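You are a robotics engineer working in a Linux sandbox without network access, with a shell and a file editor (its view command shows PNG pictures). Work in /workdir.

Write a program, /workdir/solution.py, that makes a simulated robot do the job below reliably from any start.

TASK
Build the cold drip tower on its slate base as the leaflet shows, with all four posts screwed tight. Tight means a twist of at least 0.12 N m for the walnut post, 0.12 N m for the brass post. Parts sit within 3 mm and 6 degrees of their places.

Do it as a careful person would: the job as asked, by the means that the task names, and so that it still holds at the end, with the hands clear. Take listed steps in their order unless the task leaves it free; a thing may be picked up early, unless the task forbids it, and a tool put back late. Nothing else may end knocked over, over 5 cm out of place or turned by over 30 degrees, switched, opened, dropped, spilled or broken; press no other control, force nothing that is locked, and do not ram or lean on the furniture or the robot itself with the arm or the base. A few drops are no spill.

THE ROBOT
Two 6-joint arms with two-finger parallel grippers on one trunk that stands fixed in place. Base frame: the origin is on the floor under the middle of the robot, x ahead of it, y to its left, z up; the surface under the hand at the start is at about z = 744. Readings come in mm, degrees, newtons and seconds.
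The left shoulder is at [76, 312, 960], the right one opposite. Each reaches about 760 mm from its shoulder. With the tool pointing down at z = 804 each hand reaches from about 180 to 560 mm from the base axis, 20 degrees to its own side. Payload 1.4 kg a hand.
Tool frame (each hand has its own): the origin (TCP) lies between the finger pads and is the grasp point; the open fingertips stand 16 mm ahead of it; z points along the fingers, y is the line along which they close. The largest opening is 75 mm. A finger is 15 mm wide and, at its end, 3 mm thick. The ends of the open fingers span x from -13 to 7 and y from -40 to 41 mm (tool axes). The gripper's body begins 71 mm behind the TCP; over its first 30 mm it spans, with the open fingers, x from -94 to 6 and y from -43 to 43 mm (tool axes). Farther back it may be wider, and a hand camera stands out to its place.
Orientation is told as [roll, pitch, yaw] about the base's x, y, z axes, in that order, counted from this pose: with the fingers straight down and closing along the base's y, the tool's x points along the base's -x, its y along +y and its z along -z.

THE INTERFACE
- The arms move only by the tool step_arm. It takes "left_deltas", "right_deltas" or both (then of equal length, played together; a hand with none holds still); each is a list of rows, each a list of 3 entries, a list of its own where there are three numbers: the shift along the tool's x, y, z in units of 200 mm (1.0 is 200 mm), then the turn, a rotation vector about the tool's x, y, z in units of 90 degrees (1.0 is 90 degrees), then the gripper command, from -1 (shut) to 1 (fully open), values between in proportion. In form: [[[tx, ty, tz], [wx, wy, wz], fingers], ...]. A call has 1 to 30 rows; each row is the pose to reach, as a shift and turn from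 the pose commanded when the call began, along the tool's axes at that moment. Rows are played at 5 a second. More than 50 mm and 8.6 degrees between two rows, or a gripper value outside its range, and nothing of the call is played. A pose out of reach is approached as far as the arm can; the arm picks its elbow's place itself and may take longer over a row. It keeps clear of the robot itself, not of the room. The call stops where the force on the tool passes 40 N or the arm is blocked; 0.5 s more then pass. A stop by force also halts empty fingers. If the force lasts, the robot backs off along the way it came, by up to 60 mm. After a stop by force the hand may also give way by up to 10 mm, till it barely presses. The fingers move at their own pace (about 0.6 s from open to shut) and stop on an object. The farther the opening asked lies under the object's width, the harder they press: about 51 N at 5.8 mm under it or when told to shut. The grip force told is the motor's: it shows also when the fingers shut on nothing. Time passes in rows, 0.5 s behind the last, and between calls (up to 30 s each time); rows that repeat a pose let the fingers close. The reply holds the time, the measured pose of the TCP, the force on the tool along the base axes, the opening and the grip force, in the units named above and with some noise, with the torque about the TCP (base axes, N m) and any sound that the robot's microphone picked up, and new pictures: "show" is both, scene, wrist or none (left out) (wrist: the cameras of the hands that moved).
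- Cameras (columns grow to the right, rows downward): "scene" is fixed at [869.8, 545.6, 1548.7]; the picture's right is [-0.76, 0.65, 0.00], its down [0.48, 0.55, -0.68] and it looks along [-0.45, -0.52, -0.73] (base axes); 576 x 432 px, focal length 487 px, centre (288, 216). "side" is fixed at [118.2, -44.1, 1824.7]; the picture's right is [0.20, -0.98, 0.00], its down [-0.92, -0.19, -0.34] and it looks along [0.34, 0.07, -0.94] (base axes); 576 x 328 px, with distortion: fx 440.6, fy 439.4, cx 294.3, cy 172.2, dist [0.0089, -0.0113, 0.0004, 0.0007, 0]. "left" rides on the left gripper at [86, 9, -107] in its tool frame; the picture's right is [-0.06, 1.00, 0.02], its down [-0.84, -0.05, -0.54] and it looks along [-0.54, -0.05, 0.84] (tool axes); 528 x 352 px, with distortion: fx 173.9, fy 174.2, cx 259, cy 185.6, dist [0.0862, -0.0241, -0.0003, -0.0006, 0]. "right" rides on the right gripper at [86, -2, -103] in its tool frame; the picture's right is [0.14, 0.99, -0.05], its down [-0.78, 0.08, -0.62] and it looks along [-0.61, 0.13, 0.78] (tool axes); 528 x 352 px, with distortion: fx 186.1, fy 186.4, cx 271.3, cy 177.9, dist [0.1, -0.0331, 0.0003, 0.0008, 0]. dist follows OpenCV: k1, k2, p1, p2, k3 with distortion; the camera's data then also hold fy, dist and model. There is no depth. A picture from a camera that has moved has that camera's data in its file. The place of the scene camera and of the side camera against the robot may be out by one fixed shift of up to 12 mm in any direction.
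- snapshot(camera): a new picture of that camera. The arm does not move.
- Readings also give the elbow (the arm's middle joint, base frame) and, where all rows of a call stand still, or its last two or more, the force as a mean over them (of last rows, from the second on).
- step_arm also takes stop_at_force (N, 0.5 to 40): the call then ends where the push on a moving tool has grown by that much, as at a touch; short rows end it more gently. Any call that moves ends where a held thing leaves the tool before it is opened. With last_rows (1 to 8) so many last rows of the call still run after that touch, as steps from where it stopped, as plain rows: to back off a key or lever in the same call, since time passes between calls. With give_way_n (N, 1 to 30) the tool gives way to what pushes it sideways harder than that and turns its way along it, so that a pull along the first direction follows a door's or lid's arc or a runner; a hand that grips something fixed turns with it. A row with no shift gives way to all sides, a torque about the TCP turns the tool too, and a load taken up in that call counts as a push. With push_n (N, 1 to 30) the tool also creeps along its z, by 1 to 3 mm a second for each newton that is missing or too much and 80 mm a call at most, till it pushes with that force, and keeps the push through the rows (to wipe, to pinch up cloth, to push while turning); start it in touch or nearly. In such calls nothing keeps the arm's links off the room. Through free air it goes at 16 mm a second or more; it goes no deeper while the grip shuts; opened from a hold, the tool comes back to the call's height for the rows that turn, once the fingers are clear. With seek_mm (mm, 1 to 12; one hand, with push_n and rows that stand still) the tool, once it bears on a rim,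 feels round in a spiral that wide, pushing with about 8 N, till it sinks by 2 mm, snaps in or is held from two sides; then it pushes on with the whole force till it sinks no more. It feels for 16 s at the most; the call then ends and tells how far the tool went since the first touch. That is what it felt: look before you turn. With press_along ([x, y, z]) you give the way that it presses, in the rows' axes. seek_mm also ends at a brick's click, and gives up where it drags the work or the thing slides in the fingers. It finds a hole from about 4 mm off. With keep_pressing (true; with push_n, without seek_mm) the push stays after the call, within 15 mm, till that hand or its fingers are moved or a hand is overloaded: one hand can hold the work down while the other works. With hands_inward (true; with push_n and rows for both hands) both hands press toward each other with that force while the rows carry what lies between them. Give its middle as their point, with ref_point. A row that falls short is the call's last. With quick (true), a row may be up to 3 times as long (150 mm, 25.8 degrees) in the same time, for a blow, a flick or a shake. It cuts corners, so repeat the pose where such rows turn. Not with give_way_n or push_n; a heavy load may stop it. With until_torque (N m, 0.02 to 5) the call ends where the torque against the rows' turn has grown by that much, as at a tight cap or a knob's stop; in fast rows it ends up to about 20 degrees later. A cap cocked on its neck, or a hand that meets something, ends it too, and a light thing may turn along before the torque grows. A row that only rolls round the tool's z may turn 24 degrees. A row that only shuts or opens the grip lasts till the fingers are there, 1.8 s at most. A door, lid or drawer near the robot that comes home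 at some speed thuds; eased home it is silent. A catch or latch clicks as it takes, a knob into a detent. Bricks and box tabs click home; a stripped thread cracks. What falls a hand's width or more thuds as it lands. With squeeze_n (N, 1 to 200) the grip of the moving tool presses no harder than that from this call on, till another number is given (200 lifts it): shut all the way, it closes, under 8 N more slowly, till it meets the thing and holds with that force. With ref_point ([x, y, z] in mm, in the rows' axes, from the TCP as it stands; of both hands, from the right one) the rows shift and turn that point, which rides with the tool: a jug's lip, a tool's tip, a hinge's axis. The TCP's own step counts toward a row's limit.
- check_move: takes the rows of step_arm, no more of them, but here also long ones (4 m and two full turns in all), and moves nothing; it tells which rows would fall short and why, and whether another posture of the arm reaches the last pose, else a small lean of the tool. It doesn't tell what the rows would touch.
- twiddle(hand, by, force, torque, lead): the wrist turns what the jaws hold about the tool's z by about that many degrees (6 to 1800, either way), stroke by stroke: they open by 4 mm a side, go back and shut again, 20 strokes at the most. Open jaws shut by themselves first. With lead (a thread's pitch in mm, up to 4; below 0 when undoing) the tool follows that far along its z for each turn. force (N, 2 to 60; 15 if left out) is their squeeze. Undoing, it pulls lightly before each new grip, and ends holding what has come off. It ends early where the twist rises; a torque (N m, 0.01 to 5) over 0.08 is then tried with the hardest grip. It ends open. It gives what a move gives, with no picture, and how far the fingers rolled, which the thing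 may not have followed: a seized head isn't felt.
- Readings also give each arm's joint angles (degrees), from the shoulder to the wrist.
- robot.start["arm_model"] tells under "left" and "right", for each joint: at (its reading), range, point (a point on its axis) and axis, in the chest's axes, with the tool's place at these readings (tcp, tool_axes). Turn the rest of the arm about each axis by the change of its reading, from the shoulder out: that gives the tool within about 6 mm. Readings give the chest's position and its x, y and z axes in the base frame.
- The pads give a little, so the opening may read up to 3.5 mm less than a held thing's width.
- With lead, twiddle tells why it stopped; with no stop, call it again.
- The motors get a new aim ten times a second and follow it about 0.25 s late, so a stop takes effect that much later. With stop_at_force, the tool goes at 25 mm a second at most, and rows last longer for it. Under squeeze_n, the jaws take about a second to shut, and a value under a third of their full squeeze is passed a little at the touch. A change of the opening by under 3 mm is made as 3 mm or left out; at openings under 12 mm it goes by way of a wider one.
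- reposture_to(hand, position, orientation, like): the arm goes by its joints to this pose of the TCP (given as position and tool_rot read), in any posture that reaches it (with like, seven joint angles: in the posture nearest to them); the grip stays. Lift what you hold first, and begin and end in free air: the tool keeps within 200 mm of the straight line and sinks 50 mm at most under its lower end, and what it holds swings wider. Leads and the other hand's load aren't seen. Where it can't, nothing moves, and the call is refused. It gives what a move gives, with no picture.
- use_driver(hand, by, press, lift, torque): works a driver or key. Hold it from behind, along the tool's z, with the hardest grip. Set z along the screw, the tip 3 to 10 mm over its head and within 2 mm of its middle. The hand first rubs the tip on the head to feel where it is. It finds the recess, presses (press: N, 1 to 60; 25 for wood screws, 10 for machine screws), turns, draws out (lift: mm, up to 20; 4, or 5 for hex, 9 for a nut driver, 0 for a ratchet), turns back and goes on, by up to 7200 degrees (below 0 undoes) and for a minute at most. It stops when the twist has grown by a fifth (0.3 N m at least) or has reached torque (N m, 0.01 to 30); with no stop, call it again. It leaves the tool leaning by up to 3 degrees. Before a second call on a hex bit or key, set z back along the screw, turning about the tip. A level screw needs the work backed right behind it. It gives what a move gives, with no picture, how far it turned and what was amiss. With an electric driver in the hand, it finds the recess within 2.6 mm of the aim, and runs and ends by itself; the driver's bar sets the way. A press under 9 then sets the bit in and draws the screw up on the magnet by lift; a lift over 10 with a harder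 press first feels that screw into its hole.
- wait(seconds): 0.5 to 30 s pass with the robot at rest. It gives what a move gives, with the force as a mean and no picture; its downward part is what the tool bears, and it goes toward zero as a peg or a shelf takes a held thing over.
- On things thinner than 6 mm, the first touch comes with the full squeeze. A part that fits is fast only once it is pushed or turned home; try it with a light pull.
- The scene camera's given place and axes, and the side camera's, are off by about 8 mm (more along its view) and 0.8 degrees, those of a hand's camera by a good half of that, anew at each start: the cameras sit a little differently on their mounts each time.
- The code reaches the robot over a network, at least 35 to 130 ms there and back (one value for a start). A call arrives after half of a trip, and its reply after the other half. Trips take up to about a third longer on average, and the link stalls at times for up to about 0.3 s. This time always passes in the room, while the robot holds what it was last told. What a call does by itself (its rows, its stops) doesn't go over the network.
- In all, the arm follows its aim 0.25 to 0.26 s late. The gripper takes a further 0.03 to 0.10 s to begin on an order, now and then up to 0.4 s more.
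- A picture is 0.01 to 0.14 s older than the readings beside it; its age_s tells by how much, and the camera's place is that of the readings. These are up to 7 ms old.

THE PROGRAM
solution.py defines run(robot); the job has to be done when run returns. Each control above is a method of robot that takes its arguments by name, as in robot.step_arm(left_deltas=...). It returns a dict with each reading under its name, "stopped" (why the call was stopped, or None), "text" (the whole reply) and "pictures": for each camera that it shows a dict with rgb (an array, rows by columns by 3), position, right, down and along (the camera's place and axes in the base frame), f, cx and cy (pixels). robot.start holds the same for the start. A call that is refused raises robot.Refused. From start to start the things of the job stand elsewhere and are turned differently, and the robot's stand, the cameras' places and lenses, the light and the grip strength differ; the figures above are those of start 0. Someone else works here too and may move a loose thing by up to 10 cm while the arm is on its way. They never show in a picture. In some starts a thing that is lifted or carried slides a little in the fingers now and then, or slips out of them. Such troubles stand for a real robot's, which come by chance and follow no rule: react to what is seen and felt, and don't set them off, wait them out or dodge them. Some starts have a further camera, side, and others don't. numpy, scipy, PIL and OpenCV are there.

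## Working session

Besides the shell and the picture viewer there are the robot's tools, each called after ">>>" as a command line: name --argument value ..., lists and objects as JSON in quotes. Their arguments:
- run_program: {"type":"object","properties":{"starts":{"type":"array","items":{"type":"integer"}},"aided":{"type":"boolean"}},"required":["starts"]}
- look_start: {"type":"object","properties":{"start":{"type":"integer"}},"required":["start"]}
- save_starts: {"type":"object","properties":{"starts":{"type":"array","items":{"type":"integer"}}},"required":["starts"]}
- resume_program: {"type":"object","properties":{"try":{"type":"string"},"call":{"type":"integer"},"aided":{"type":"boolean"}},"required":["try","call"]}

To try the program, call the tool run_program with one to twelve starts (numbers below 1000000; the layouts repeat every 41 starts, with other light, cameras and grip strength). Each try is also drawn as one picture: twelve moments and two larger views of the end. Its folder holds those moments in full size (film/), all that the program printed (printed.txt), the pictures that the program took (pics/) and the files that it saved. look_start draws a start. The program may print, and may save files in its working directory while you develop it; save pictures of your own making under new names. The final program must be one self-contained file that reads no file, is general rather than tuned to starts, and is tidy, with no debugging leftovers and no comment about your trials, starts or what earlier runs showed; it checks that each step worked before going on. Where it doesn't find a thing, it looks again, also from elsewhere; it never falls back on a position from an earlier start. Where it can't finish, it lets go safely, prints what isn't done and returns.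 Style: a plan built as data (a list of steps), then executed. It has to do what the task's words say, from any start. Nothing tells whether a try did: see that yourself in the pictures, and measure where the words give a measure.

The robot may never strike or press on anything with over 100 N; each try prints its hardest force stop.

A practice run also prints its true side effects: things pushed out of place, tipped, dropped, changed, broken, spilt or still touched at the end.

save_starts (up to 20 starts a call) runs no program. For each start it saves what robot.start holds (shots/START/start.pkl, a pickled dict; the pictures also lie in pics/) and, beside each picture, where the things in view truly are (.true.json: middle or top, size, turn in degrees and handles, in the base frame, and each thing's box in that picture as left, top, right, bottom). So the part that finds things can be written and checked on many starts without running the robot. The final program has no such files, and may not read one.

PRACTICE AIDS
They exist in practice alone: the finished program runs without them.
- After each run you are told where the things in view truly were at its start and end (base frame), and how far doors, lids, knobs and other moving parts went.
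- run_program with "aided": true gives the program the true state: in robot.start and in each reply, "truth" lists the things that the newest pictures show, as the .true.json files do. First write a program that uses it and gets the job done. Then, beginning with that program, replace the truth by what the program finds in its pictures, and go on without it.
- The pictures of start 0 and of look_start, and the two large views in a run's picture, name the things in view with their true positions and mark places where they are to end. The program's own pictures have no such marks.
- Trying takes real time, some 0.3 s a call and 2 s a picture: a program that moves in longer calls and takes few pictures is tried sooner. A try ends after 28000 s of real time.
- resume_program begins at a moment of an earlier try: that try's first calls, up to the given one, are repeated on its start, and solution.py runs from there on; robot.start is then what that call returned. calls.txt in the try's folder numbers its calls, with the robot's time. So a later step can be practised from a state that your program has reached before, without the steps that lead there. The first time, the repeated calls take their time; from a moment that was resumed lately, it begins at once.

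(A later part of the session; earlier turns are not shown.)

```bash
cd /workdir && cat src/f_planning.py
```

```text
# ---------------------------------------------------------------- planning

TRAVEL_GAP = 18.0
BODY_GAP = 3.0
LIFT = 45.0
BACK = 56.0
APPROACH = 16.0
STROKE_STEP = 8
PICK_SPARE, RELEASE_SPARE = 16.0, 8.0
TILTS = np.r_[-126:-36:12, -36:90:6, 90:140:12]


@dataclass(frozen=True)
class Grip:
    """Where the pads hold a part, its width there, the pads' point along the tool, and the squeeze."""
    height: float
    width: float
    bite: float = 10.0
    squeeze: float = 30.0
    ahead: float = 0.0
    aside: float = 0.0
    cost: float = 0.0

    def opening(self, scale, spare):
        return min(FULL_OPENING, self.width * scale + spare)

    def holds(self, scale, tilts):
        """The tool's pose in the part's frame, for each tilt."""
        return tool_pose(np.array([self.ahead, self.aside, self.height]) * scale, 0, tilts) @ shift(-EZ * self.bite)


DECK_GRIPS = ([Grip(9.5, 58, squeeze=50, ahead=x, cost=abs(x) / 2) for x in (0, -22, 22)]
              + [Grip(8.5, 10.5, squeeze=50, aside=y, cost=8) for y in (-24, 24)])
GRIPS = {
    COASTER: [Grip(8.5, 57, squeeze=20)],
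    WALNUT_POST: [Grip(84, 19.8, 4), Grip(70, 19.8, 11, cost=10)],
    SERVER: [Grip(56, 55.5, 4, 25)],
    LONG_DECK: DECK_GRIPS,
    BRASS_POST: [Grip(87, 18, 4, 50), Grip(70, 18, 11, 50, cost=10)],
    RING: [Grip(15.5, 47.8, squeeze=20)] + [Grip(15.5, 10, squeeze=20, ahead=-1.5, aside=y, cost=3) for y in (-19, 19)],
    AMBER_GLASS: [Grip(54, 54, 4, 25), Grip(60, 54, 8, 25, cost=3)],
    FILTER: [Grip(37.5, 13.6), Grip(35, 13.6, 13, cost=10)],
    SPREADER: [Grip(12.5, 55.8, squeeze=20)],
    SHORT_DECK: DECK_GRIPS,
    BLUE_GLASS: [Grip(60, 54, 4, 25)],
    NOZZLE: [Grip(74.5, 14.8), Grip(72, 14.8, 13, cost=10)],
    COVER: [Grip(22, 14)],
    FINIAL: [Grip(16, 18.3), Grip(14, 18.3, 13, cost=10)],
}


@dataclass
class Grasp:
    """One hand's way to take a part: the tool's way out in the part's frame, and the seat that it leads to."""
    thing: Thing
    hand: str
    grip: Grip
    way: np.ndarray
    seat: Seat
    merit: float


def way_out(tools, pose, seat):
    """The poses by which each tool lifts a part; out of a deep seat it leans back, which saves reach."""
    if not seat:
        return raised(tools[..., None, :, :], np.linspace(0, LIFT, 3))
    way = raised(tools[..., None, :, :], np.linspace(0, seat.entry + APPROACH - seat.drop, 3))
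    if seat.clear > seat.entry:
        foot = shift(pose[:3, 3])
        leaning = foot @ turn(tools[..., None, :3, 1], np.array([-8, -16, -28])) @ inverse(foot) @ tools[..., None, :, :]
        rises = np.linspace(seat.entry, seat.clear, 4)[1:] + APPROACH - seat.drop
        way = np.concatenate([way, raised(leaning, rises)], axis=-3)
    return way


class Planner:
    """Finds grasps, viewpoints and ways that keep the arms clear of everything."""

    def __init__(self, world, arms):
        self.world, self.arms = world, arms
        self.random = np.random.default_rng(1)
        self.whim = 0.0

    def tool_balls(self, hand, opening=None, cargo=()):
        """Spheres over the hand and what it carries, given as (shape, pose in the tool) or as held now."""
        world = self.world
        if opening is None:
            opening = self.arms.postures[hand].opening
            cargo = [(t.shape, t.pose) for t in world.things if t.holder == hand]
        return np.concatenate([hand_balls(opening, world.mounts[hand])]
                              + [moved_balls(pose, shape.balls() * world.scale) for shape, pose in cargo])

    def balls_at(self, hand, joints, tool_balls=None):
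        tool_balls = self.tool_balls(hand) if tool_balls is None else tool_balls
        return arm_balls(link_frames(self.world.stands[hand], joints), tool_balls)

    def gaps(self, balls, ignore=(), other_arm=None, grazing=False):
        """The least distance to any obstacle for each set of spheres; grazing fingers may touch the table."""
        world = self.world
        centres, radii = balls[..., :3].reshape(-1, 3), balls[..., 3].ravel()
        floor = centres[:, 2] - world.table
        gaps = world.clutter.query(centres, distance_upper_bound=100)[0] - 12
        for thing in world.things:
            if not thing.holder and thing not in ignore:
                pose, shape = world.pose_of(thing), thing.shape
                reach = world.scale * (shape.radius + shape.height * np.sin(lean(pose) * RAD)) + 2 * TRAVEL_GAP
                near = np.flatnonzero(np.abs(centres[:, 1] - pose[1, 3]) < reach + radii)
                near = near[np.abs(centres[near, 0] - pose[0, 3]) < reach + radii[near]]
                distance = shape.distance(placed(inverse(pose), centres[near]) / world.scale) * world.scale
                nearest = floor if shape is BOARD else gaps
                nearest[near] = np.minimum(nearest[near], distance)
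        if other_arm is not None:
            for group in (other_arm[other_arm[:, 3] < 15], other_arm[other_arm[:, 3] >= 15]):
                distance, index = cKDTree(group[:, :3]).query(centres, 3, distance_upper_bound=150)
                gaps = np.minimum(gaps, (distance - np.r_[group[:, 3], 0][index]).min(axis=1) - 5)
        floor = np.where(grazing & (floor > radii * 1.5 - 3), np.inf, floor)
        return (np.minimum(gaps, floor) - radii).reshape(balls.shape[:-1]).min(axis=-1)

    def clearance(self, hand, joints, tool_balls, **options):
        """The same for the arm at true joint angles; the robot's body counts both truly and as the joints read."""
        gaps = self.gaps(self.balls_at(hand, joints, tool_balls), **options)
        for angles in (joints, joints - self.arms.offsets(hand)):
            balls = arm_balls(link_frames(STANDS[hand], angles), tool_balls[:HAND_BALL_COUNT])[..., 3:, :]
            to_body, near = np.full(balls.shape[:-1], np.inf), balls[..., 0] < 250
            to_body[near] = depth_outside(ROBOT_SOLIDS, balls[near, :3]).min(axis=-1) - balls[near, 3]
            gaps = np.minimum(gaps, to_body.min(axis=-1) - BODY_GAP)
        return gaps

    def route(self, hand, goal):
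        """Corners of a free way from where the arm is to these true joint angles, or None."""
        stand, start, tool_balls = self.world.stands[hand], self.arms.joints(hand), self.tool_balls(hand)
        other = self.balls_at(OTHER[hand], self.arms.joints(OTHER[hand]))

        def gaps(joints):
            return self.clearance(hand, joints, tool_balls, other_arm=other)

        ends = np.array([start, goal])
        places, end_gaps = forward(stand, ends)[:, :3, 3], gaps(ends)

        def free(a, b, margin):
            way = np.linspace(a, b, int(np.max(np.abs(b - a) / (1.5, 2, 2, 4, 5, 8))) + 3)
            away = norm(forward(stand, way)[:, None, :3, 3] - places)
            needed = np.minimum(margin, np.min(end_gaps - 2 + np.maximum(away - 40, 0) / 8, axis=1))
            return all(np.all(gaps(way[k::3]) > needed[k::3]) for k in range(3))

        if free(start, goal, TRAVEL_GAP):
            return [goal]
        poses = forward(stand, start + self.random.random((400, 1)).round(1) * (goal - start))
        detours = self.random.normal(size=(400, 6)) * (50, 50, 50, 12, 12, 12) + (-20, 0, 90, 0, -12, 0)
        vias = backward(stand, twisted(poses, detours * self.random.uniform(0.3, 2.5, (400, 1))))
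        vias = vias[self.room(hand, vias) > 3]
        vias = vias[np.argsort(norm(vias - start) + norm(vias - goal))]
        vias = vias[gaps(vias) > TRAVEL_GAP + 5]
        vias = vias[::len(vias) // 60 + 1]
        for margin in (TRAVEL_GAP, TRAVEL_GAP / 2):
            firsts, lasts = [], []
            for via in vias:
                first, last = free(start, via, margin), free(via, goal, margin)
                if first and last:
                    return [via, goal]
                firsts, lasts = firsts + [via] * first, lasts + [via] * last
            for first, last in sorted(product(firsts, lasts), key=lambda pair: norm(pair[0] - pair[1]))[:60]:
                if free(first, last, margin):
                    return [first, last, goal]
        return None

    def room(self, hand, joints):
        """How far the joints are from their ends, both truly and as they read."""
        return np.minimum(joint_room(joints), joint_room(joints - self.arms.offsets(hand)))

    def stances(self, hand, thing, seat, holds, opening):
        """For each hold, the merit and the tool's way out of the best stance at a seat, or where the thing is."""
        world, shape, balls = self.world, thing.shape, self.tool_balls(hand, opening)
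        pose = raised(world.goal(seat), seat.drop) if seat else world.pose_of(thing)
        tools = pose @ turn(EZ, np.arange(0, 360, 10 if shape.round else 180)) @ holds[:, None]
        ways = way_out(tools, pose, seat or thing.seat)
        joints = backward(world.stands[hand], np.concatenate([ways, backed(tools[:, :, None], (BACK / 2, BACK))], axis=2))
        room = self.room(hand, joints).min(axis=-1)
        body = moved_balls(holds, balls[2 * len(FINGER_BALLS):]) / world.scale
        apart = np.all(shape.distance(body[..., :3]) > body[..., 3] + 2, axis=1)
        tilts, rolls = heading(-tools[..., 2, [2, 0]]), np.abs(tools[..., 2, 1])
        fit = (room > 2) & (np.abs(tilts) < 96) & (rolls < 0.5) & apart[:, None] & (pose[1, 3] * SIDE[hand] > -260)
        merits = np.full(room.shape, -np.inf)
        if fit.any():
            gaps = self.clearance(hand, joints[fit], balls, ignore=[thing], grazing=True).min(axis=-1)
            wrist = np.abs(joints[fit][:, 0, 4:]).sum(axis=-1)
            merits[fit] = np.where(gaps > 0.5, -40 / np.clip(gaps, 0.5, 15) - 40 / room[fit] - wrist / 80, -np.inf)
        merits += self.whim * self.random.normal(size=merits.shape) - ((tilts - 15) / 31) ** 2 - 20 * rolls ** 2
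        return merits.max(axis=1), ways[np.arange(len(holds)), merits.argmax(axis=1)]

    def all_stances(self, thing, place, spare):
        """The same for each hand and grip, and each tilt."""
        scale = self.world.scale
        return map(np.array, zip(*[self.stances(hand, thing, place, grip.holds(scale, TILTS), grip.opening(scale, spare))
                                   for hand, grip in product(SIDE, GRIPS[thing.shape])]))

    def way_in(self, thing, seat):
        """The tool's poses that bring a held thing down to a seat, or None."""
        opening = self.arms.postures[thing.holder].opening + RELEASE_SPARE / 2
        merits, ways = self.stances(thing.holder, thing, seat, inverse(thing.pose)[None], opening)
        return ways[0, ::-1] if np.isfinite(merits[0]) else None

    def resting_places(self, thing, lying=False):
        """Some free seats for a part on the table, the boards and the base, or in its holder."""
        world, shape = self.world, thing.shape
        seats = [Seat([t], np.eye(4), HOLDER.height * world.scale) for t in world.things
                 if t.shape is HOLDER and shape is NOZZLE and not lying]
        attitude = lying_attitude(shape, world.scale) if lying else np.eye(4)
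        slabs = [t for t in world.things if t.shape in (BASE, BOARD) and not lying]
        for support, height in [(world.base, 0)] + [(t, 2 * t.shape.box[2] * world.scale) for t in slabs]:
            spots = at_height(self.random.uniform((230, -520), (560, 520), (1500, 2)), support.pose[2, 3] + height)
            poses = shift(spots) @ turn(EZ, self.random.uniform(-90, 90, len(spots))) @ attitude
            balls = moved_balls(poses, shape.balls() * world.scale)
            if height:
                extent = np.abs(placed(inverse(support.pose), balls[..., :3])[..., :2])
                free = (extent < support.shape.box[:2] * world.scale - 6).all(axis=(1, 2))
            else:
                free = (on_map(world.bare, balls) > 12).all(axis=1)
            for peg in world.pegs:
                free &= (norm(balls[..., :2] - peg).min(axis=1) > 12) & (norm(spots[:, :2] - peg) > shape.radius)
            poses, balls = poses[free], balls[free]
            balls[..., 2] += 12
            poses = poses[self.gaps(balls, [thing]) > 9][:24]
            poses = poses[np.argsort(np.abs(poses[:, 1, 3]) * self.random.random(len(poses)))[:12 if lying else 5]]
            seats += [Seat([support], inverse(support.pose) @ pose) for pose in poses]
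        return seats

    def grasp(self, thing, seat, spare_seats):
        """The best way to take a part to its seat, or else to a resting place from where that is easier."""
        pose, kinds = self.world.pose_of(thing), list(product(SIDE, GRIPS[thing.shape]))
        costs = np.array([[grip.cost] for _, grip in kinds])
        picks, ways = self.all_stances(thing, None, PICK_SPARE)
        places, _ = self.all_stances(thing, seat, RELEASE_SPARE)
        merits, target = picks + places - costs, seat
        if merits.max() < picks.max() + places.max() - 20:
            rests = spare_seats + self.resting_places(thing) + (self.resting_places(thing, True) if is_lying(pose) else [])
            for rest in rests:
                there, _ = self.all_stances(thing, rest, PICK_SPARE)
                detour = picks + there - costs + np.max(there + places - costs) - 8 - rest.entry / 4
                if detour.max() > merits.max():
                    merits, target = detour, rest
        best = np.unravel_index(merits.argmax(), merits.shape)
        return Grasp(thing, *kinds[best[0]], inverse(pose) @ ways[best], target, merits[best])

    def sweep(self, post, opening):
        """The hand and its poses about the post's foot, in clockwise order, of the best stroke for screwing."""
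        tilts, best = np.arange(-12, 67, 6), (-np.inf,)
        holds = turn(EZ, np.arange(200, -201, -STROKE_STEP)) @ GRIPS[post.shape][0].holds(self.world.scale, tilts)[:, None]
        tools = backed((shift(self.world.pose_of(post)[:3, 3]) @ holds)[:, :, None], (0, BACK))
        for hand in SIDE:
            joints = backward(self.world.stands[hand], tools)
            gaps = self.clearance(hand, joints, self.tool_balls(hand, opening), ignore=[post])
            fit = (self.room(hand, joints) > (5, 2)).all(axis=-1) & (gaps > 7).all(axis=-1)
            for k, row in enumerate(fit):
                ends = np.flatnonzero(np.diff(np.r_[0, row, 0])).reshape(-1, 2)
                for first, last in ends[ends[:, 1] - ends[:, 0] > 5]:
                    best = max(best, (np.log(last - first) - abs(tilts[k]) / 40, hand, k, first, last))
        if len(best) == 1:
            raise Failed(f"no hand can turn the {post.shape.name}")
        _, hand, k, first, last = best
        return hand, holds[k, first:last]

    def widest_opening(self, thing):
        """How far the hand that holds a thing may open where it is."""
        hand = thing.holder
        openings = np.minimum(self.arms.postures[hand].opening + np.array([PICK_SPARE, 12, RELEASE_SPARE]), FULL_OPENING)
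        gaps = [self.clearance(hand, self.arms.joints(hand), self.tool_balls(hand, opening), ignore=[thing], grazing=True)
                for opening in openings]
        return openings[np.argmax(np.array(gaps) > min(3, gaps[-1] - 1))]

    def viewpoint(self, hand, target, other_arm, eyes, steepness, lowest):
        """True joint angles from which the hand's camera sees the target, and not as the given eyes do."""
        world, view, count = self.world, self.arms.views[hand], 12000
        azimuth, elevation, distance, pan, dip = self.random.uniform(
            (0, -5, 135, -45, -5), (360, 85, 380, 45, 50), (count, 5)).T
        ways = (turn(EZ, azimuth) @ turn(EY, elevation))[:, :3, 0]
        tools = tool_pose(target - ways * distance[:, None], azimuth + pan, 90 - elevation - dip)
        tools = tools @ shift(-world.mounts[hand][:3, 3])
        joints = backward(world.stands[hand], tools)
        surroundings = placed(view.pose @ inverse(tools @ world.mounts[hand]), target + 28 * np.r_[np.eye(3), -np.eye(3)])
        merits = -distance / 50 - np.abs(elevation - steepness) / 20 - norm(joints - self.arms.joints(hand)) / 150
        merits += 6 * np.min([norm(np.cross(ways, unit(target - eye))) for eye in eyes], axis=0, initial=1)
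        fit = (self.room(hand, joints) > 3) & view.sees(surroundings)[1].all(axis=1) & (tools[:, 2, 3] > world.table + lowest)
        order = np.argsort(-merits)
        order = order[fit[order]][:400]
        if len(order) == 0:
            return None
        sights = target - ways[order, None] * np.linspace(34, distance[order], 40, axis=1)[..., None]
        good = self.gaps(at_height(sights, 0), [t for t in world.things if t.shape.clear], other_arm) > 1
        good &= self.clearance(hand, joints[order], self.tool_balls(hand), other_arm=other_arm) > TRAVEL_GAP + 6
        return joints[order[good][0]] if good.any() else None
```

```bash
cd /workdir && cat src/d_finding.py
```

```text
# ----------------------------------------------------------------- finding

CELL = 4.0
AREA_LOW, AREA_HIGH = np.array([120.0, -680.0]), np.array([760.0, 680.0])
AREA = np.stack(np.meshgrid(*map(np.arange, AREA_LOW, AREA_HIGH, (CELL, CELL)), indexing="ij"), axis=-1)
DIRECTIONS = 12
LEAST_SCORE, SURE_SCORE = 0.2, 0.38
FOUND_SPREAD = (2, 2, 2, 3, 3, 2)


def at_height(spots, z):
    return np.concatenate([spots, np.full(spots.shape[:-1] + (1,), z)], axis=-1)


def on_map(raster, points):
    index = np.clip(np.rint((points[..., :2] - AREA_LOW) / CELL), 0, np.array(raster.shape) - 1).astype(int)
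    return raster[index[..., 0], index[..., 1]]


def tint(rgb):
    level = np.log(np.maximum(rgb, 0) + 8)
    return np.stack([level.mean(axis=-1), level[..., 0] - level[..., 1], level[..., 1] - level[..., 2]], axis=-1)


def table_grey(views, height):
    """The tint of the bare table in one camera's views."""
    spots = at_height(AREA[30:-20:3, 50:-40:3], height)
    tints = []
    for view in views:
        pixels, seen = view.sees(spots)
        tints.append(tint(view.lookup(view.smooth, pixels[seen])))
    tints = np.concatenate(tints)
    warmth = tints[:, 1] + tints[:, 2]
    cool = tints[warmth < np.percentile(warmth, 15) + 0.12]
    return np.r_[np.percentile(cool[:, 0], 60), np.median(cool[:, 1:], axis=0)]


def triangulate(matches):
    points = []
    for first, second, a, b in matches:
        a, b, line = rotated(first.pose, a), rotated(second.pose, b), second.eye - first.eye
        normal = np.cross(a, b)
        depth = np.sum(np.cross(line, b) * normal, axis=1) / norm(normal) ** 2
        good = (norm(normal) > 0.25) & (np.abs(unit(normal) @ line) < 2) & (depth > 150)
        points.append((first.eye + a * depth[:, None])[good])
    return np.concatenate(points)


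def edge_maps(view):
    """Edge strength for each direction, once sharp and once spread out."""
    image = cv2.GaussianBlur(view.smooth, (0, 0), 0.6)
    dx, dy = cv2.Sobel(image, -1, 1, 0) / 8, cv2.Sobel(image, -1, 0, 1) / 8
    xx, xy, yy = (dx * dx).sum(axis=2), (dx * dy).sum(axis=2), (dy * dy).sum(axis=2)
    size, angle = np.sqrt(xx + yy), np.arctan2(2 * xy, xx - yy) / 2
    strength = size ** 2 / (size ** 2 + 8) * np.sqrt(size / (cv2.dilate(size, np.ones((7, 7), np.uint8)) + 1e-6))
    maps = np.zeros((2, DIRECTIONS) + size.shape, np.uint8)
    for k in range(DIRECTIONS):
        maps[0, k] = 255 * strength * cv2.pow(np.cos(angle - np.float32(k * np.pi / DIRECTIONS)), 10)
        maps[1, k] = cv2.dilate(maps[0, k], cv2.getStructuringElement(cv2.MORPH_ELLIPSE, (5, 5)))
    return maps


class Finder:
    """Searches a set of views for parts, by their colours and outlines."""

    SAMPLES = 48

    def __init__(self, world, views):
        self.world, self.views = world, views
        self.maps = {view: edge_maps(view) for view in views}
        self.tints = {view: (tint(view.smooth) - world.greys[view.hand]).astype(np.float32) for view in views}
        self.layers, self.rasters, self.outlines = {}, {}, {}
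        self.random = np.random.default_rng(0)
        for view in views:
            world.aim(view)

    @staticmethod
    def nearness(view, points):
        return 1 / (1 + (norm(points - view.eye) / (view.focus[0] + 200)) ** 6)

    def raster(self, colour, height):
        """For each cell of the table's area, how well the views agree on this colour at this height."""
        level = round(height / CELL)
        if level not in self.layers:
            spots = at_height(AREA, level * CELL).reshape(-1, 3)
            self.layers[level] = []
            for view in self.views:
                weights = self.nearness(view, spots)
                cells = np.flatnonzero(weights > 0.08)
                pixels, seen = view.sees(spots[cells])
                self.layers[level].append((cells[seen].astype(np.int32), weights[cells[seen]].astype(np.float32),
                                           view.lookup(self.tints[view], pixels[seen])))
        if (colour, level) not in self.rasters:
            spread, *shades = np.array(COLOURS[colour], np.float32)
            votes, total = np.zeros((2, AREA.size // 2))
            for cells, weights, tints in self.layers[level]:
                misses = [np.square((tints - shade) / spread).sum(axis=1) for shade in shades]
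                votes[cells] += weights * np.exp(-0.2 * np.min(misses, axis=0))
                total[cells] += weights
            self.rasters[colour, level] = (votes / (total + 0.1)).reshape(AREA.shape[:2])
        return self.rasters[colour, level]

    def colour_scores(self, shape, poses):
        scores = np.ones(len(poses))
        for colour, spots in shape.paint:
            points = placed(poses, spots * self.world.scale)
            levels, found = np.rint(points[..., 2] / CELL), np.zeros(points.shape[:2])
            for level in np.unique(levels):
                found[levels == level] = on_map(self.raster(colour, level * CELL), points[levels == level])
            scores *= found.mean(axis=1) ** (1 / len(shape.paint))
        return scores

    def _outline(self, shape, way):
        """An even choice of a shape's edge points and tangents, as seen from one direction."""
        if (shape, way) not in self.outlines:
            eye = unit(np.array(way, float)) * 320
            samples, seen = shape.outline(eye[None])
            point, tangent, first, second = np.moveaxis(samples[seen], 1, 0)
            across = np.cross(tangent, unit(eye - point))
            border = np.sum(across * first, axis=1) * np.sum(across * second, axis=1) > 0
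            share = np.cumsum(norm(across) * np.where(border, 1, 0.4))
            chosen = np.searchsorted(share, (np.arange(self.SAMPLES) + 0.5) / self.SAMPLES * share[-1])
            self.outlines[shape, way] = np.r_[point[chosen], (point + 0.5 * tangent)[chosen]]
        return self.outlines[shape, way]

    def edge_scores(self, shape, poses, spread):
        votes, total = np.zeros((2, len(poses)))
        middles = placed(poses, EZ * shape.height / 2)
        for view in self.views:
            weights = self.nearness(view, middles)
            near = np.flatnonzero((weights > 0.12) & view.project(middles)[1])
            if len(near) == 0:
                continue
            eyes = np.einsum("nij,ni->nj", poses[near, :3, :3], view.eye - poses[near, :3, 3])
            ways = np.rint(unit(eyes) * 7).astype(int)
            _, first, index = np.unique(ways @ (400, 20, 1), return_index=True, return_inverse=True)
            outlines = np.array([self._outline(shape, tuple(way)) for way in ways[first].tolist()])
            pixels, seen = view.sees(placed(poses[near], outlines[index] * self.world.scale))
            seen, along = seen[:, :self.SAMPLES], pixels[:, self.SAMPLES:] - pixels[:, :self.SAMPLES]
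            direction = np.rint((heading(along) + 90) * DIRECTIONS / 180).astype(int) % DIRECTIONS
            column, row = np.moveaxis(np.rint(pixels[:, :self.SAMPLES] * seen[..., None]).astype(int), -1, 0)
            votes[near] += weights[near] * np.mean(self.maps[view][spread, direction, row, column] * seen, axis=1)
            total[near] += weights[near] * seen.mean(axis=1)
        return votes / 255 / (total + 0.15)

    def _climb(self, shape, poses, freedom):
        """Improve each pose by ever smaller random twists about the part's middle."""
        middle = shift(EZ * shape.height * self.world.scale / 2)
        rests, count = poses[:, 2, :3], len(poses)
        for size, spread in ((1, 1), (1, 1), (0.6, 1), (0.6, 0), (0.4, 0), (0.3, 0), (0.2, 0), (0.12, 0)):
            twists = self.random.normal(size=(count, 40, 6)) * freedom * size
            twists[:, 0] = 0
            tried = twisted((poses @ middle)[:, None], twists) @ inverse(middle)
            scores = self.edge_scores(shape, tried.reshape(-1, 4, 4), spread).reshape(count, -1)
            scores -= 0.05 * norm(tried[..., 2, :3] - rests[:, None])
            poses = tried[np.arange(count), scores.argmax(axis=1)]
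        return poses, scores.max(axis=1)

    def _apart(self, shape, poses, others):
        """Which poses keep the part out of the other things."""
        scale = self.world.scale
        spots = np.concatenate([spots for _, spots in shape.paint] + [[EZ * shape.height / 2]])
        points, apart = placed(poses, spots * scale), np.ones(len(poses), bool)
        for thing in others:
            local = placed(inverse(self.world.pose_of(thing)), points) / scale
            extent = np.abs(thing.shape.edges[:, 0, :2]).max(axis=0)
            inside = (np.all(np.abs(local[..., :2]) < extent, axis=-1) & (norm(local[..., :2]) < thing.shape.radius)
                      & (local[..., 2] > -12) & (local[..., 2] < (thing.shape.height + 6 if thing.shape.round else 16)))
            apart &= inside.mean(axis=1) < 0.25
        return apart

    def search(self, shape, attitude, levels, others, where=None):
        """The best (score, pose) pairs of a shape resting in this attitude on one of the levels."""
        lying = is_lying(attitude)
        turns = turn(EZ, np.arange(0, 360, 20) if lying else [0] if shape.round else np.arange(0, 180, 6))
        coarse = 1 if shape.round and shape.radius < 20 else 2
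        spots = AREA[::coarse, ::coarse].reshape(-1, 2)
        if self.world.top is not None:
            spots = spots[on_map(self.world.top, spots) > -CELL]
        if where is not None:
            spots = spots[norm(spots - where[:2]) < 170]
        poses, scores = np.zeros((0, 4, 4)), np.zeros(0)
        for level, turning in product(levels, turns):
            tried = shift(at_height(spots, level)) @ turning @ attitude
            found = self.colour_scores(shape, tried)
            poses, scores = np.r_[poses, tried[found > 0.2]], np.r_[scores, found[found > 0.2]]
        order = np.argsort(-scores)
        order = order[self._apart(shape, poses[order], others)][:15000 if len(turns) == 1 else 4000]
        if len(order) == 0:
            return []
        order = order[scores[order] > 0.5 * scores[order[0]]]
        poses = poses[order]
        scores = self.edge_scores(shape, poses, 1) * np.sqrt(scores[order])
        marks = placed(poses, np.array([(0, 0, 0), (0, 0, min(shape.height, 30))])).reshape(-1, 6)
        peaks = []
        while len(peaks) < 10 and scores.max() > 0:
            peaks.append(scores.argmax())
            scores[norm(marks - marks[peaks[-1]]) < 11] = 0
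        tilt = min(6, 250 / shape.radius) * (lying or 20 < shape.radius < 100)
        freedom = (2.5, 2.5, 1.5, tilt, tilt, 6 * lying if shape.round else 2)
        poses, scores = self._climb(shape, poses[peaks], np.array(freedom))
        scores *= np.sqrt(self.colour_scores(shape, poses)) * self._apart(shape, poses, others)
        return [(scores[k], poses[k]) for k in np.argsort(-scores)]

    def grope(self, thing, spread, axes):
        """Move a thing to where its outline fits best, within a wide spread about its believed pose."""
        carrier = self.world.carrier(thing, self.views[0].postures)
        transfer = twist_transfer(axes[:3, 3], np.zeros(3))
        for size, blurred in ((1, 1), (0.5, 1), (0.25, 1), (0.12, 0), (0.06, 0)):
            twists = np.r_[np.zeros((1, 6)), self.random.normal(size=(int(200 + 1500 * size), 6))] * spread * size
            tried = twisted(thing.pose, twists @ transfer.T)
            thing.pose = tried[self.edge_scores(thing.shape, carrier @ tried, blurred).argmax()]

    def find(self, shape, least_score, where=None):
        """The pose of the likeliest part of this shape that the world does not hold yet."""
        world = self.world
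        others = [t for t in world.things if not t.holder and (t.shape is BOARD) == (shape is BOARD)]
        others += [t for t in world.phantoms if t.shape is shape]
        levels = [world.table] + [world.table + BOARD.height * world.scale] * (shape is not BOARD)
        if where is not None and norm(where[:2] - world.base.pose[:2, 3]) < 150:
            levels += [world.pose_of(t)[2, 3] + 2 * t.shape.box[2] * world.scale
                       for t in others if not t.shape.round and (t.parent or t is world.base)]
        found = self.search(shape, np.eye(4), levels, others, where)
        if shape.height > 2.2 * shape.radius and not (found and found[0][0] > SURE_SCORE):
            found += self.search(shape, lying_attitude(shape, world.scale), levels, others, where)
        score, pose = max(found, key=lambda pair: pair[0], default=(0, None))
        return pose if score > least_score else None

    def table_top(self):
        """Rasters of the distance to the table's edge, and to the nearest spot that is not bare table."""
        bare = (self.raster("table", self.world.table) > 0.4).astype(np.uint8)
        bare = cv2.morphologyEx(bare, cv2.MORPH_OPEN, np.ones((5, 5), np.uint8))
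        patch = max(cv2.findContours(bare, cv2.RETR_EXTERNAL, cv2.CHAIN_APPROX_SIMPLE)[0], key=cv2.contourArea)
        corners = [(placed(t.pose, t.shape.edges[:, 0] * self.world.scale)[:, :2] - AREA_LOW)[:, ::-1] / CELL
                   for t in self.world.things]
        hull = cv2.convexHull(np.concatenate([patch[:, 0]] + corners).astype(np.int32))
        top = cv2.fillConvexPoly(np.zeros_like(bare), hull, 1)
        inside, beyond, free = (CELL * cv2.distanceTransform(mask, cv2.DIST_L2, 3) for mask in (top, 1 - top, bare * top))
        return inside - beyond, free


def lying_attitude(shape, scale):
    return shift(EZ * 0.95 * shape.radius * scale) @ turn(EY, 90) @ shift(-EZ * shape.height * scale / 2)


def find_base(finder, rough_height):
    """Locate the base, and with it the table's height and the size of the parts."""
    world, found = finder.world, []
    for world.scale in (0.94, 1.0, 1.06):
        found += [(score, world.scale, pose)
                  for score, pose in finder.search(BASE, np.eye(4), rough_height + np.arange(-28, 5, 8), [])]
    score, world.scale, pose = max(found, key=lambda entry: entry[0], default=(0, 1.0, None))
    if score < SURE_SCORE:
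        raise Failed("the slate base was not found")
    world.base = world.add(BASE, aligned(pose, EZ), (3, 3, 3, 0.05, 0.05, 2))
    Adjustment(world, finder.views).fit_edges([world.base], rounds=3)


def seat_on_supports(world, things):
    """Tell the model that the parts which seem to stand flat on the table or a board do so."""
    adjustment, terms = Adjustment(world, []), []
    for thing in things:
        under = [t for t in world.things if t.shape is BOARD and t is not thing
                 and np.abs(placed(inverse(t.pose), thing.pose[:3, 3]))[:2].max() < BOARD.box[0] * world.scale]
        support, rise = (under[0], BOARD.height * world.scale) if under else (world.base, 0)
        miss = np.r_[support.pose[2, 3] + rise - thing.pose[2, 3], np.cross(thing.pose[:3, 2], EZ)[:2] / RAD]
        if abs(miss[0]) < 4 and lean(thing.pose) * RAD * thing.shape.radius < 2.5:
            links = np.zeros((3, len(adjustment.gone)))
            links[:, thing.slot] = np.eye(6)[2:5]
            links[0, support.slot.start + 2] = -1
            weights = np.diag(np.array([0.7, 0.1, 0.1]) ** -2)
            terms.append((links, weights, weights @ miss))
    adjustment.apply(adjustment.solve(terms))


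def find_parts(finder, shapes, where=None):
    """Add those of the shapes to the world that the views show, the plainest first."""
    world, things, shapes = finder.world, [], sorted(shapes, key=lambda s: (s is SERVER, -s.radius * s.height))
    for least_score in (SURE_SCORE, LEAST_SCORE):
        for shape in list(shapes):
            pose = finder.find(shape, least_score, where)
            if pose is not None:
                things.append(world.add(shape, pose, FOUND_SPREAD))
                shapes.remove(shape)
    Adjustment(world, finder.views).fit_edges(things)
    seat_on_supports(world, things)


def find_base_again(finder):
    """Locate the base after it has been shifted, with all that stands on it."""
    world, old = finder.world, finder.world.base.pose
    score, pose = (finder.search(BASE, np.eye(4), [world.table], [], old[:3, 3]) + [(0, None)])[0]
    if score < LEAST_SCORE:
        raise Failed("the slate base was not found")
    turned = (heading(pose[:, 0]) - heading(old[:, 0]) + 90) % 180 - 90
    world.base.pose = twisted(old, np.r_[(pose - old)[:2, 3], 0, 0, 0, turned])
    world.loosen(world.base.slot, 6 * LOOSE_DRIFT)
    Adjustment(world, finder.views).fit_edges([world.base], rounds=3)


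def shown_shares(sightings):
    """For each thing that the views should show, how much of its expected outline they do show."""
    shares = {}
    for thing, found in sightings.items():
        weights = np.array([sighting.trust.sum() for sighting in found])
        if weights.sum() > 6:
            shares[thing] = weights @ [sighting.support for sighting in found] / weights.sum()
    return shares


def track(world, views, things, wanted, least_share):
    """Fit the things to the views, searching wider for wanted ones that are missed; returns the shown shares."""
    world.drift(things)
    adjustment = Adjustment(world, views)
    shares = shown_shares(adjustment.fit_edges(things))
    missed = [t for t in wanted if shares.get(t, 1) < least_share + 0.1]
    if missed:
        adjustment.undo()
        for thing in missed:
            if thing.holder or thing.seat:
                axes = shift(-thing.pose[:3, 3]) if thing.holder else np.eye(4)
                spread = np.array((5, 0.5, 5, 1, 10, 1) if thing.holder else (4, 4, 6, 6, 6, 2))
                Finder(world, views).grope(thing, spread, axes)
                world.loosen(thing.slot, spread / 3, axes)
            else:
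                world.loosen((world.base if thing.parent else thing).slot, 7 * LOOSE_DRIFT)
        first, shares = shares, shown_shares(Adjustment(world, views).fit_edges(things, rounds=3))
        if sum(shares.get(t, 0) - max(first[t] + 0.08, least_share) for t in missed) < 0:
            adjustment.undo()
            Adjustment(world, views).fit_edges([t for t in things if first.get(t, 1) >= least_share])
            return first
    return shares


def find_clutter(world, points):
    """Those feature points that crowd above the table and belong to no part, such as the leaflet's."""
    points = points[(points[:, 2] > world.table + 25) & (points[:, 0] > 200)]
    for thing in world.things:
        points = points[thing.shape.distance(placed(inverse(thing.pose), points) / world.scale) > 30]
    points = np.unique(np.rint(points / 8), axis=0) * 8
    return cKDTree(points[cKDTree(points).query_ball_point(points, 30, return_length=True) > 8])


def survey(world, views, shapes):
    """Calibrate arms and cameras on the first views, and find everything on the table."""
    for hand in SIDE:
        fit_mount(world, [view for view in views if view.hand == hand])
    matches = match_features(world, views)
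    Adjustment(world, views).fit_features(matches)
    points = triangulate(matches)
    rough_height = np.percentile(points[(np.abs(points[:, :2] - (400, 0)) < (200, 420)).all(axis=1), 2], 20)
    for hand in SIDE:
        world.greys[hand] = table_grey([view for view in views if view.hand == hand], rough_height - BOARD.height)
    finder = Finder(world, views)
    find_base(finder, rough_height)
    find_parts(finder, [BOARD, BOARD])
    world.top, world.bare = finder.table_top()
    find_parts(finder, shapes + [HOLDER])
    world.pegs = np.array([t.pose[:2, 3] for t in world.things if t.shape in (WALNUT_POST, BRASS_POST, FINIAL)])
    world.clutter = find_clutter(world, points)
```

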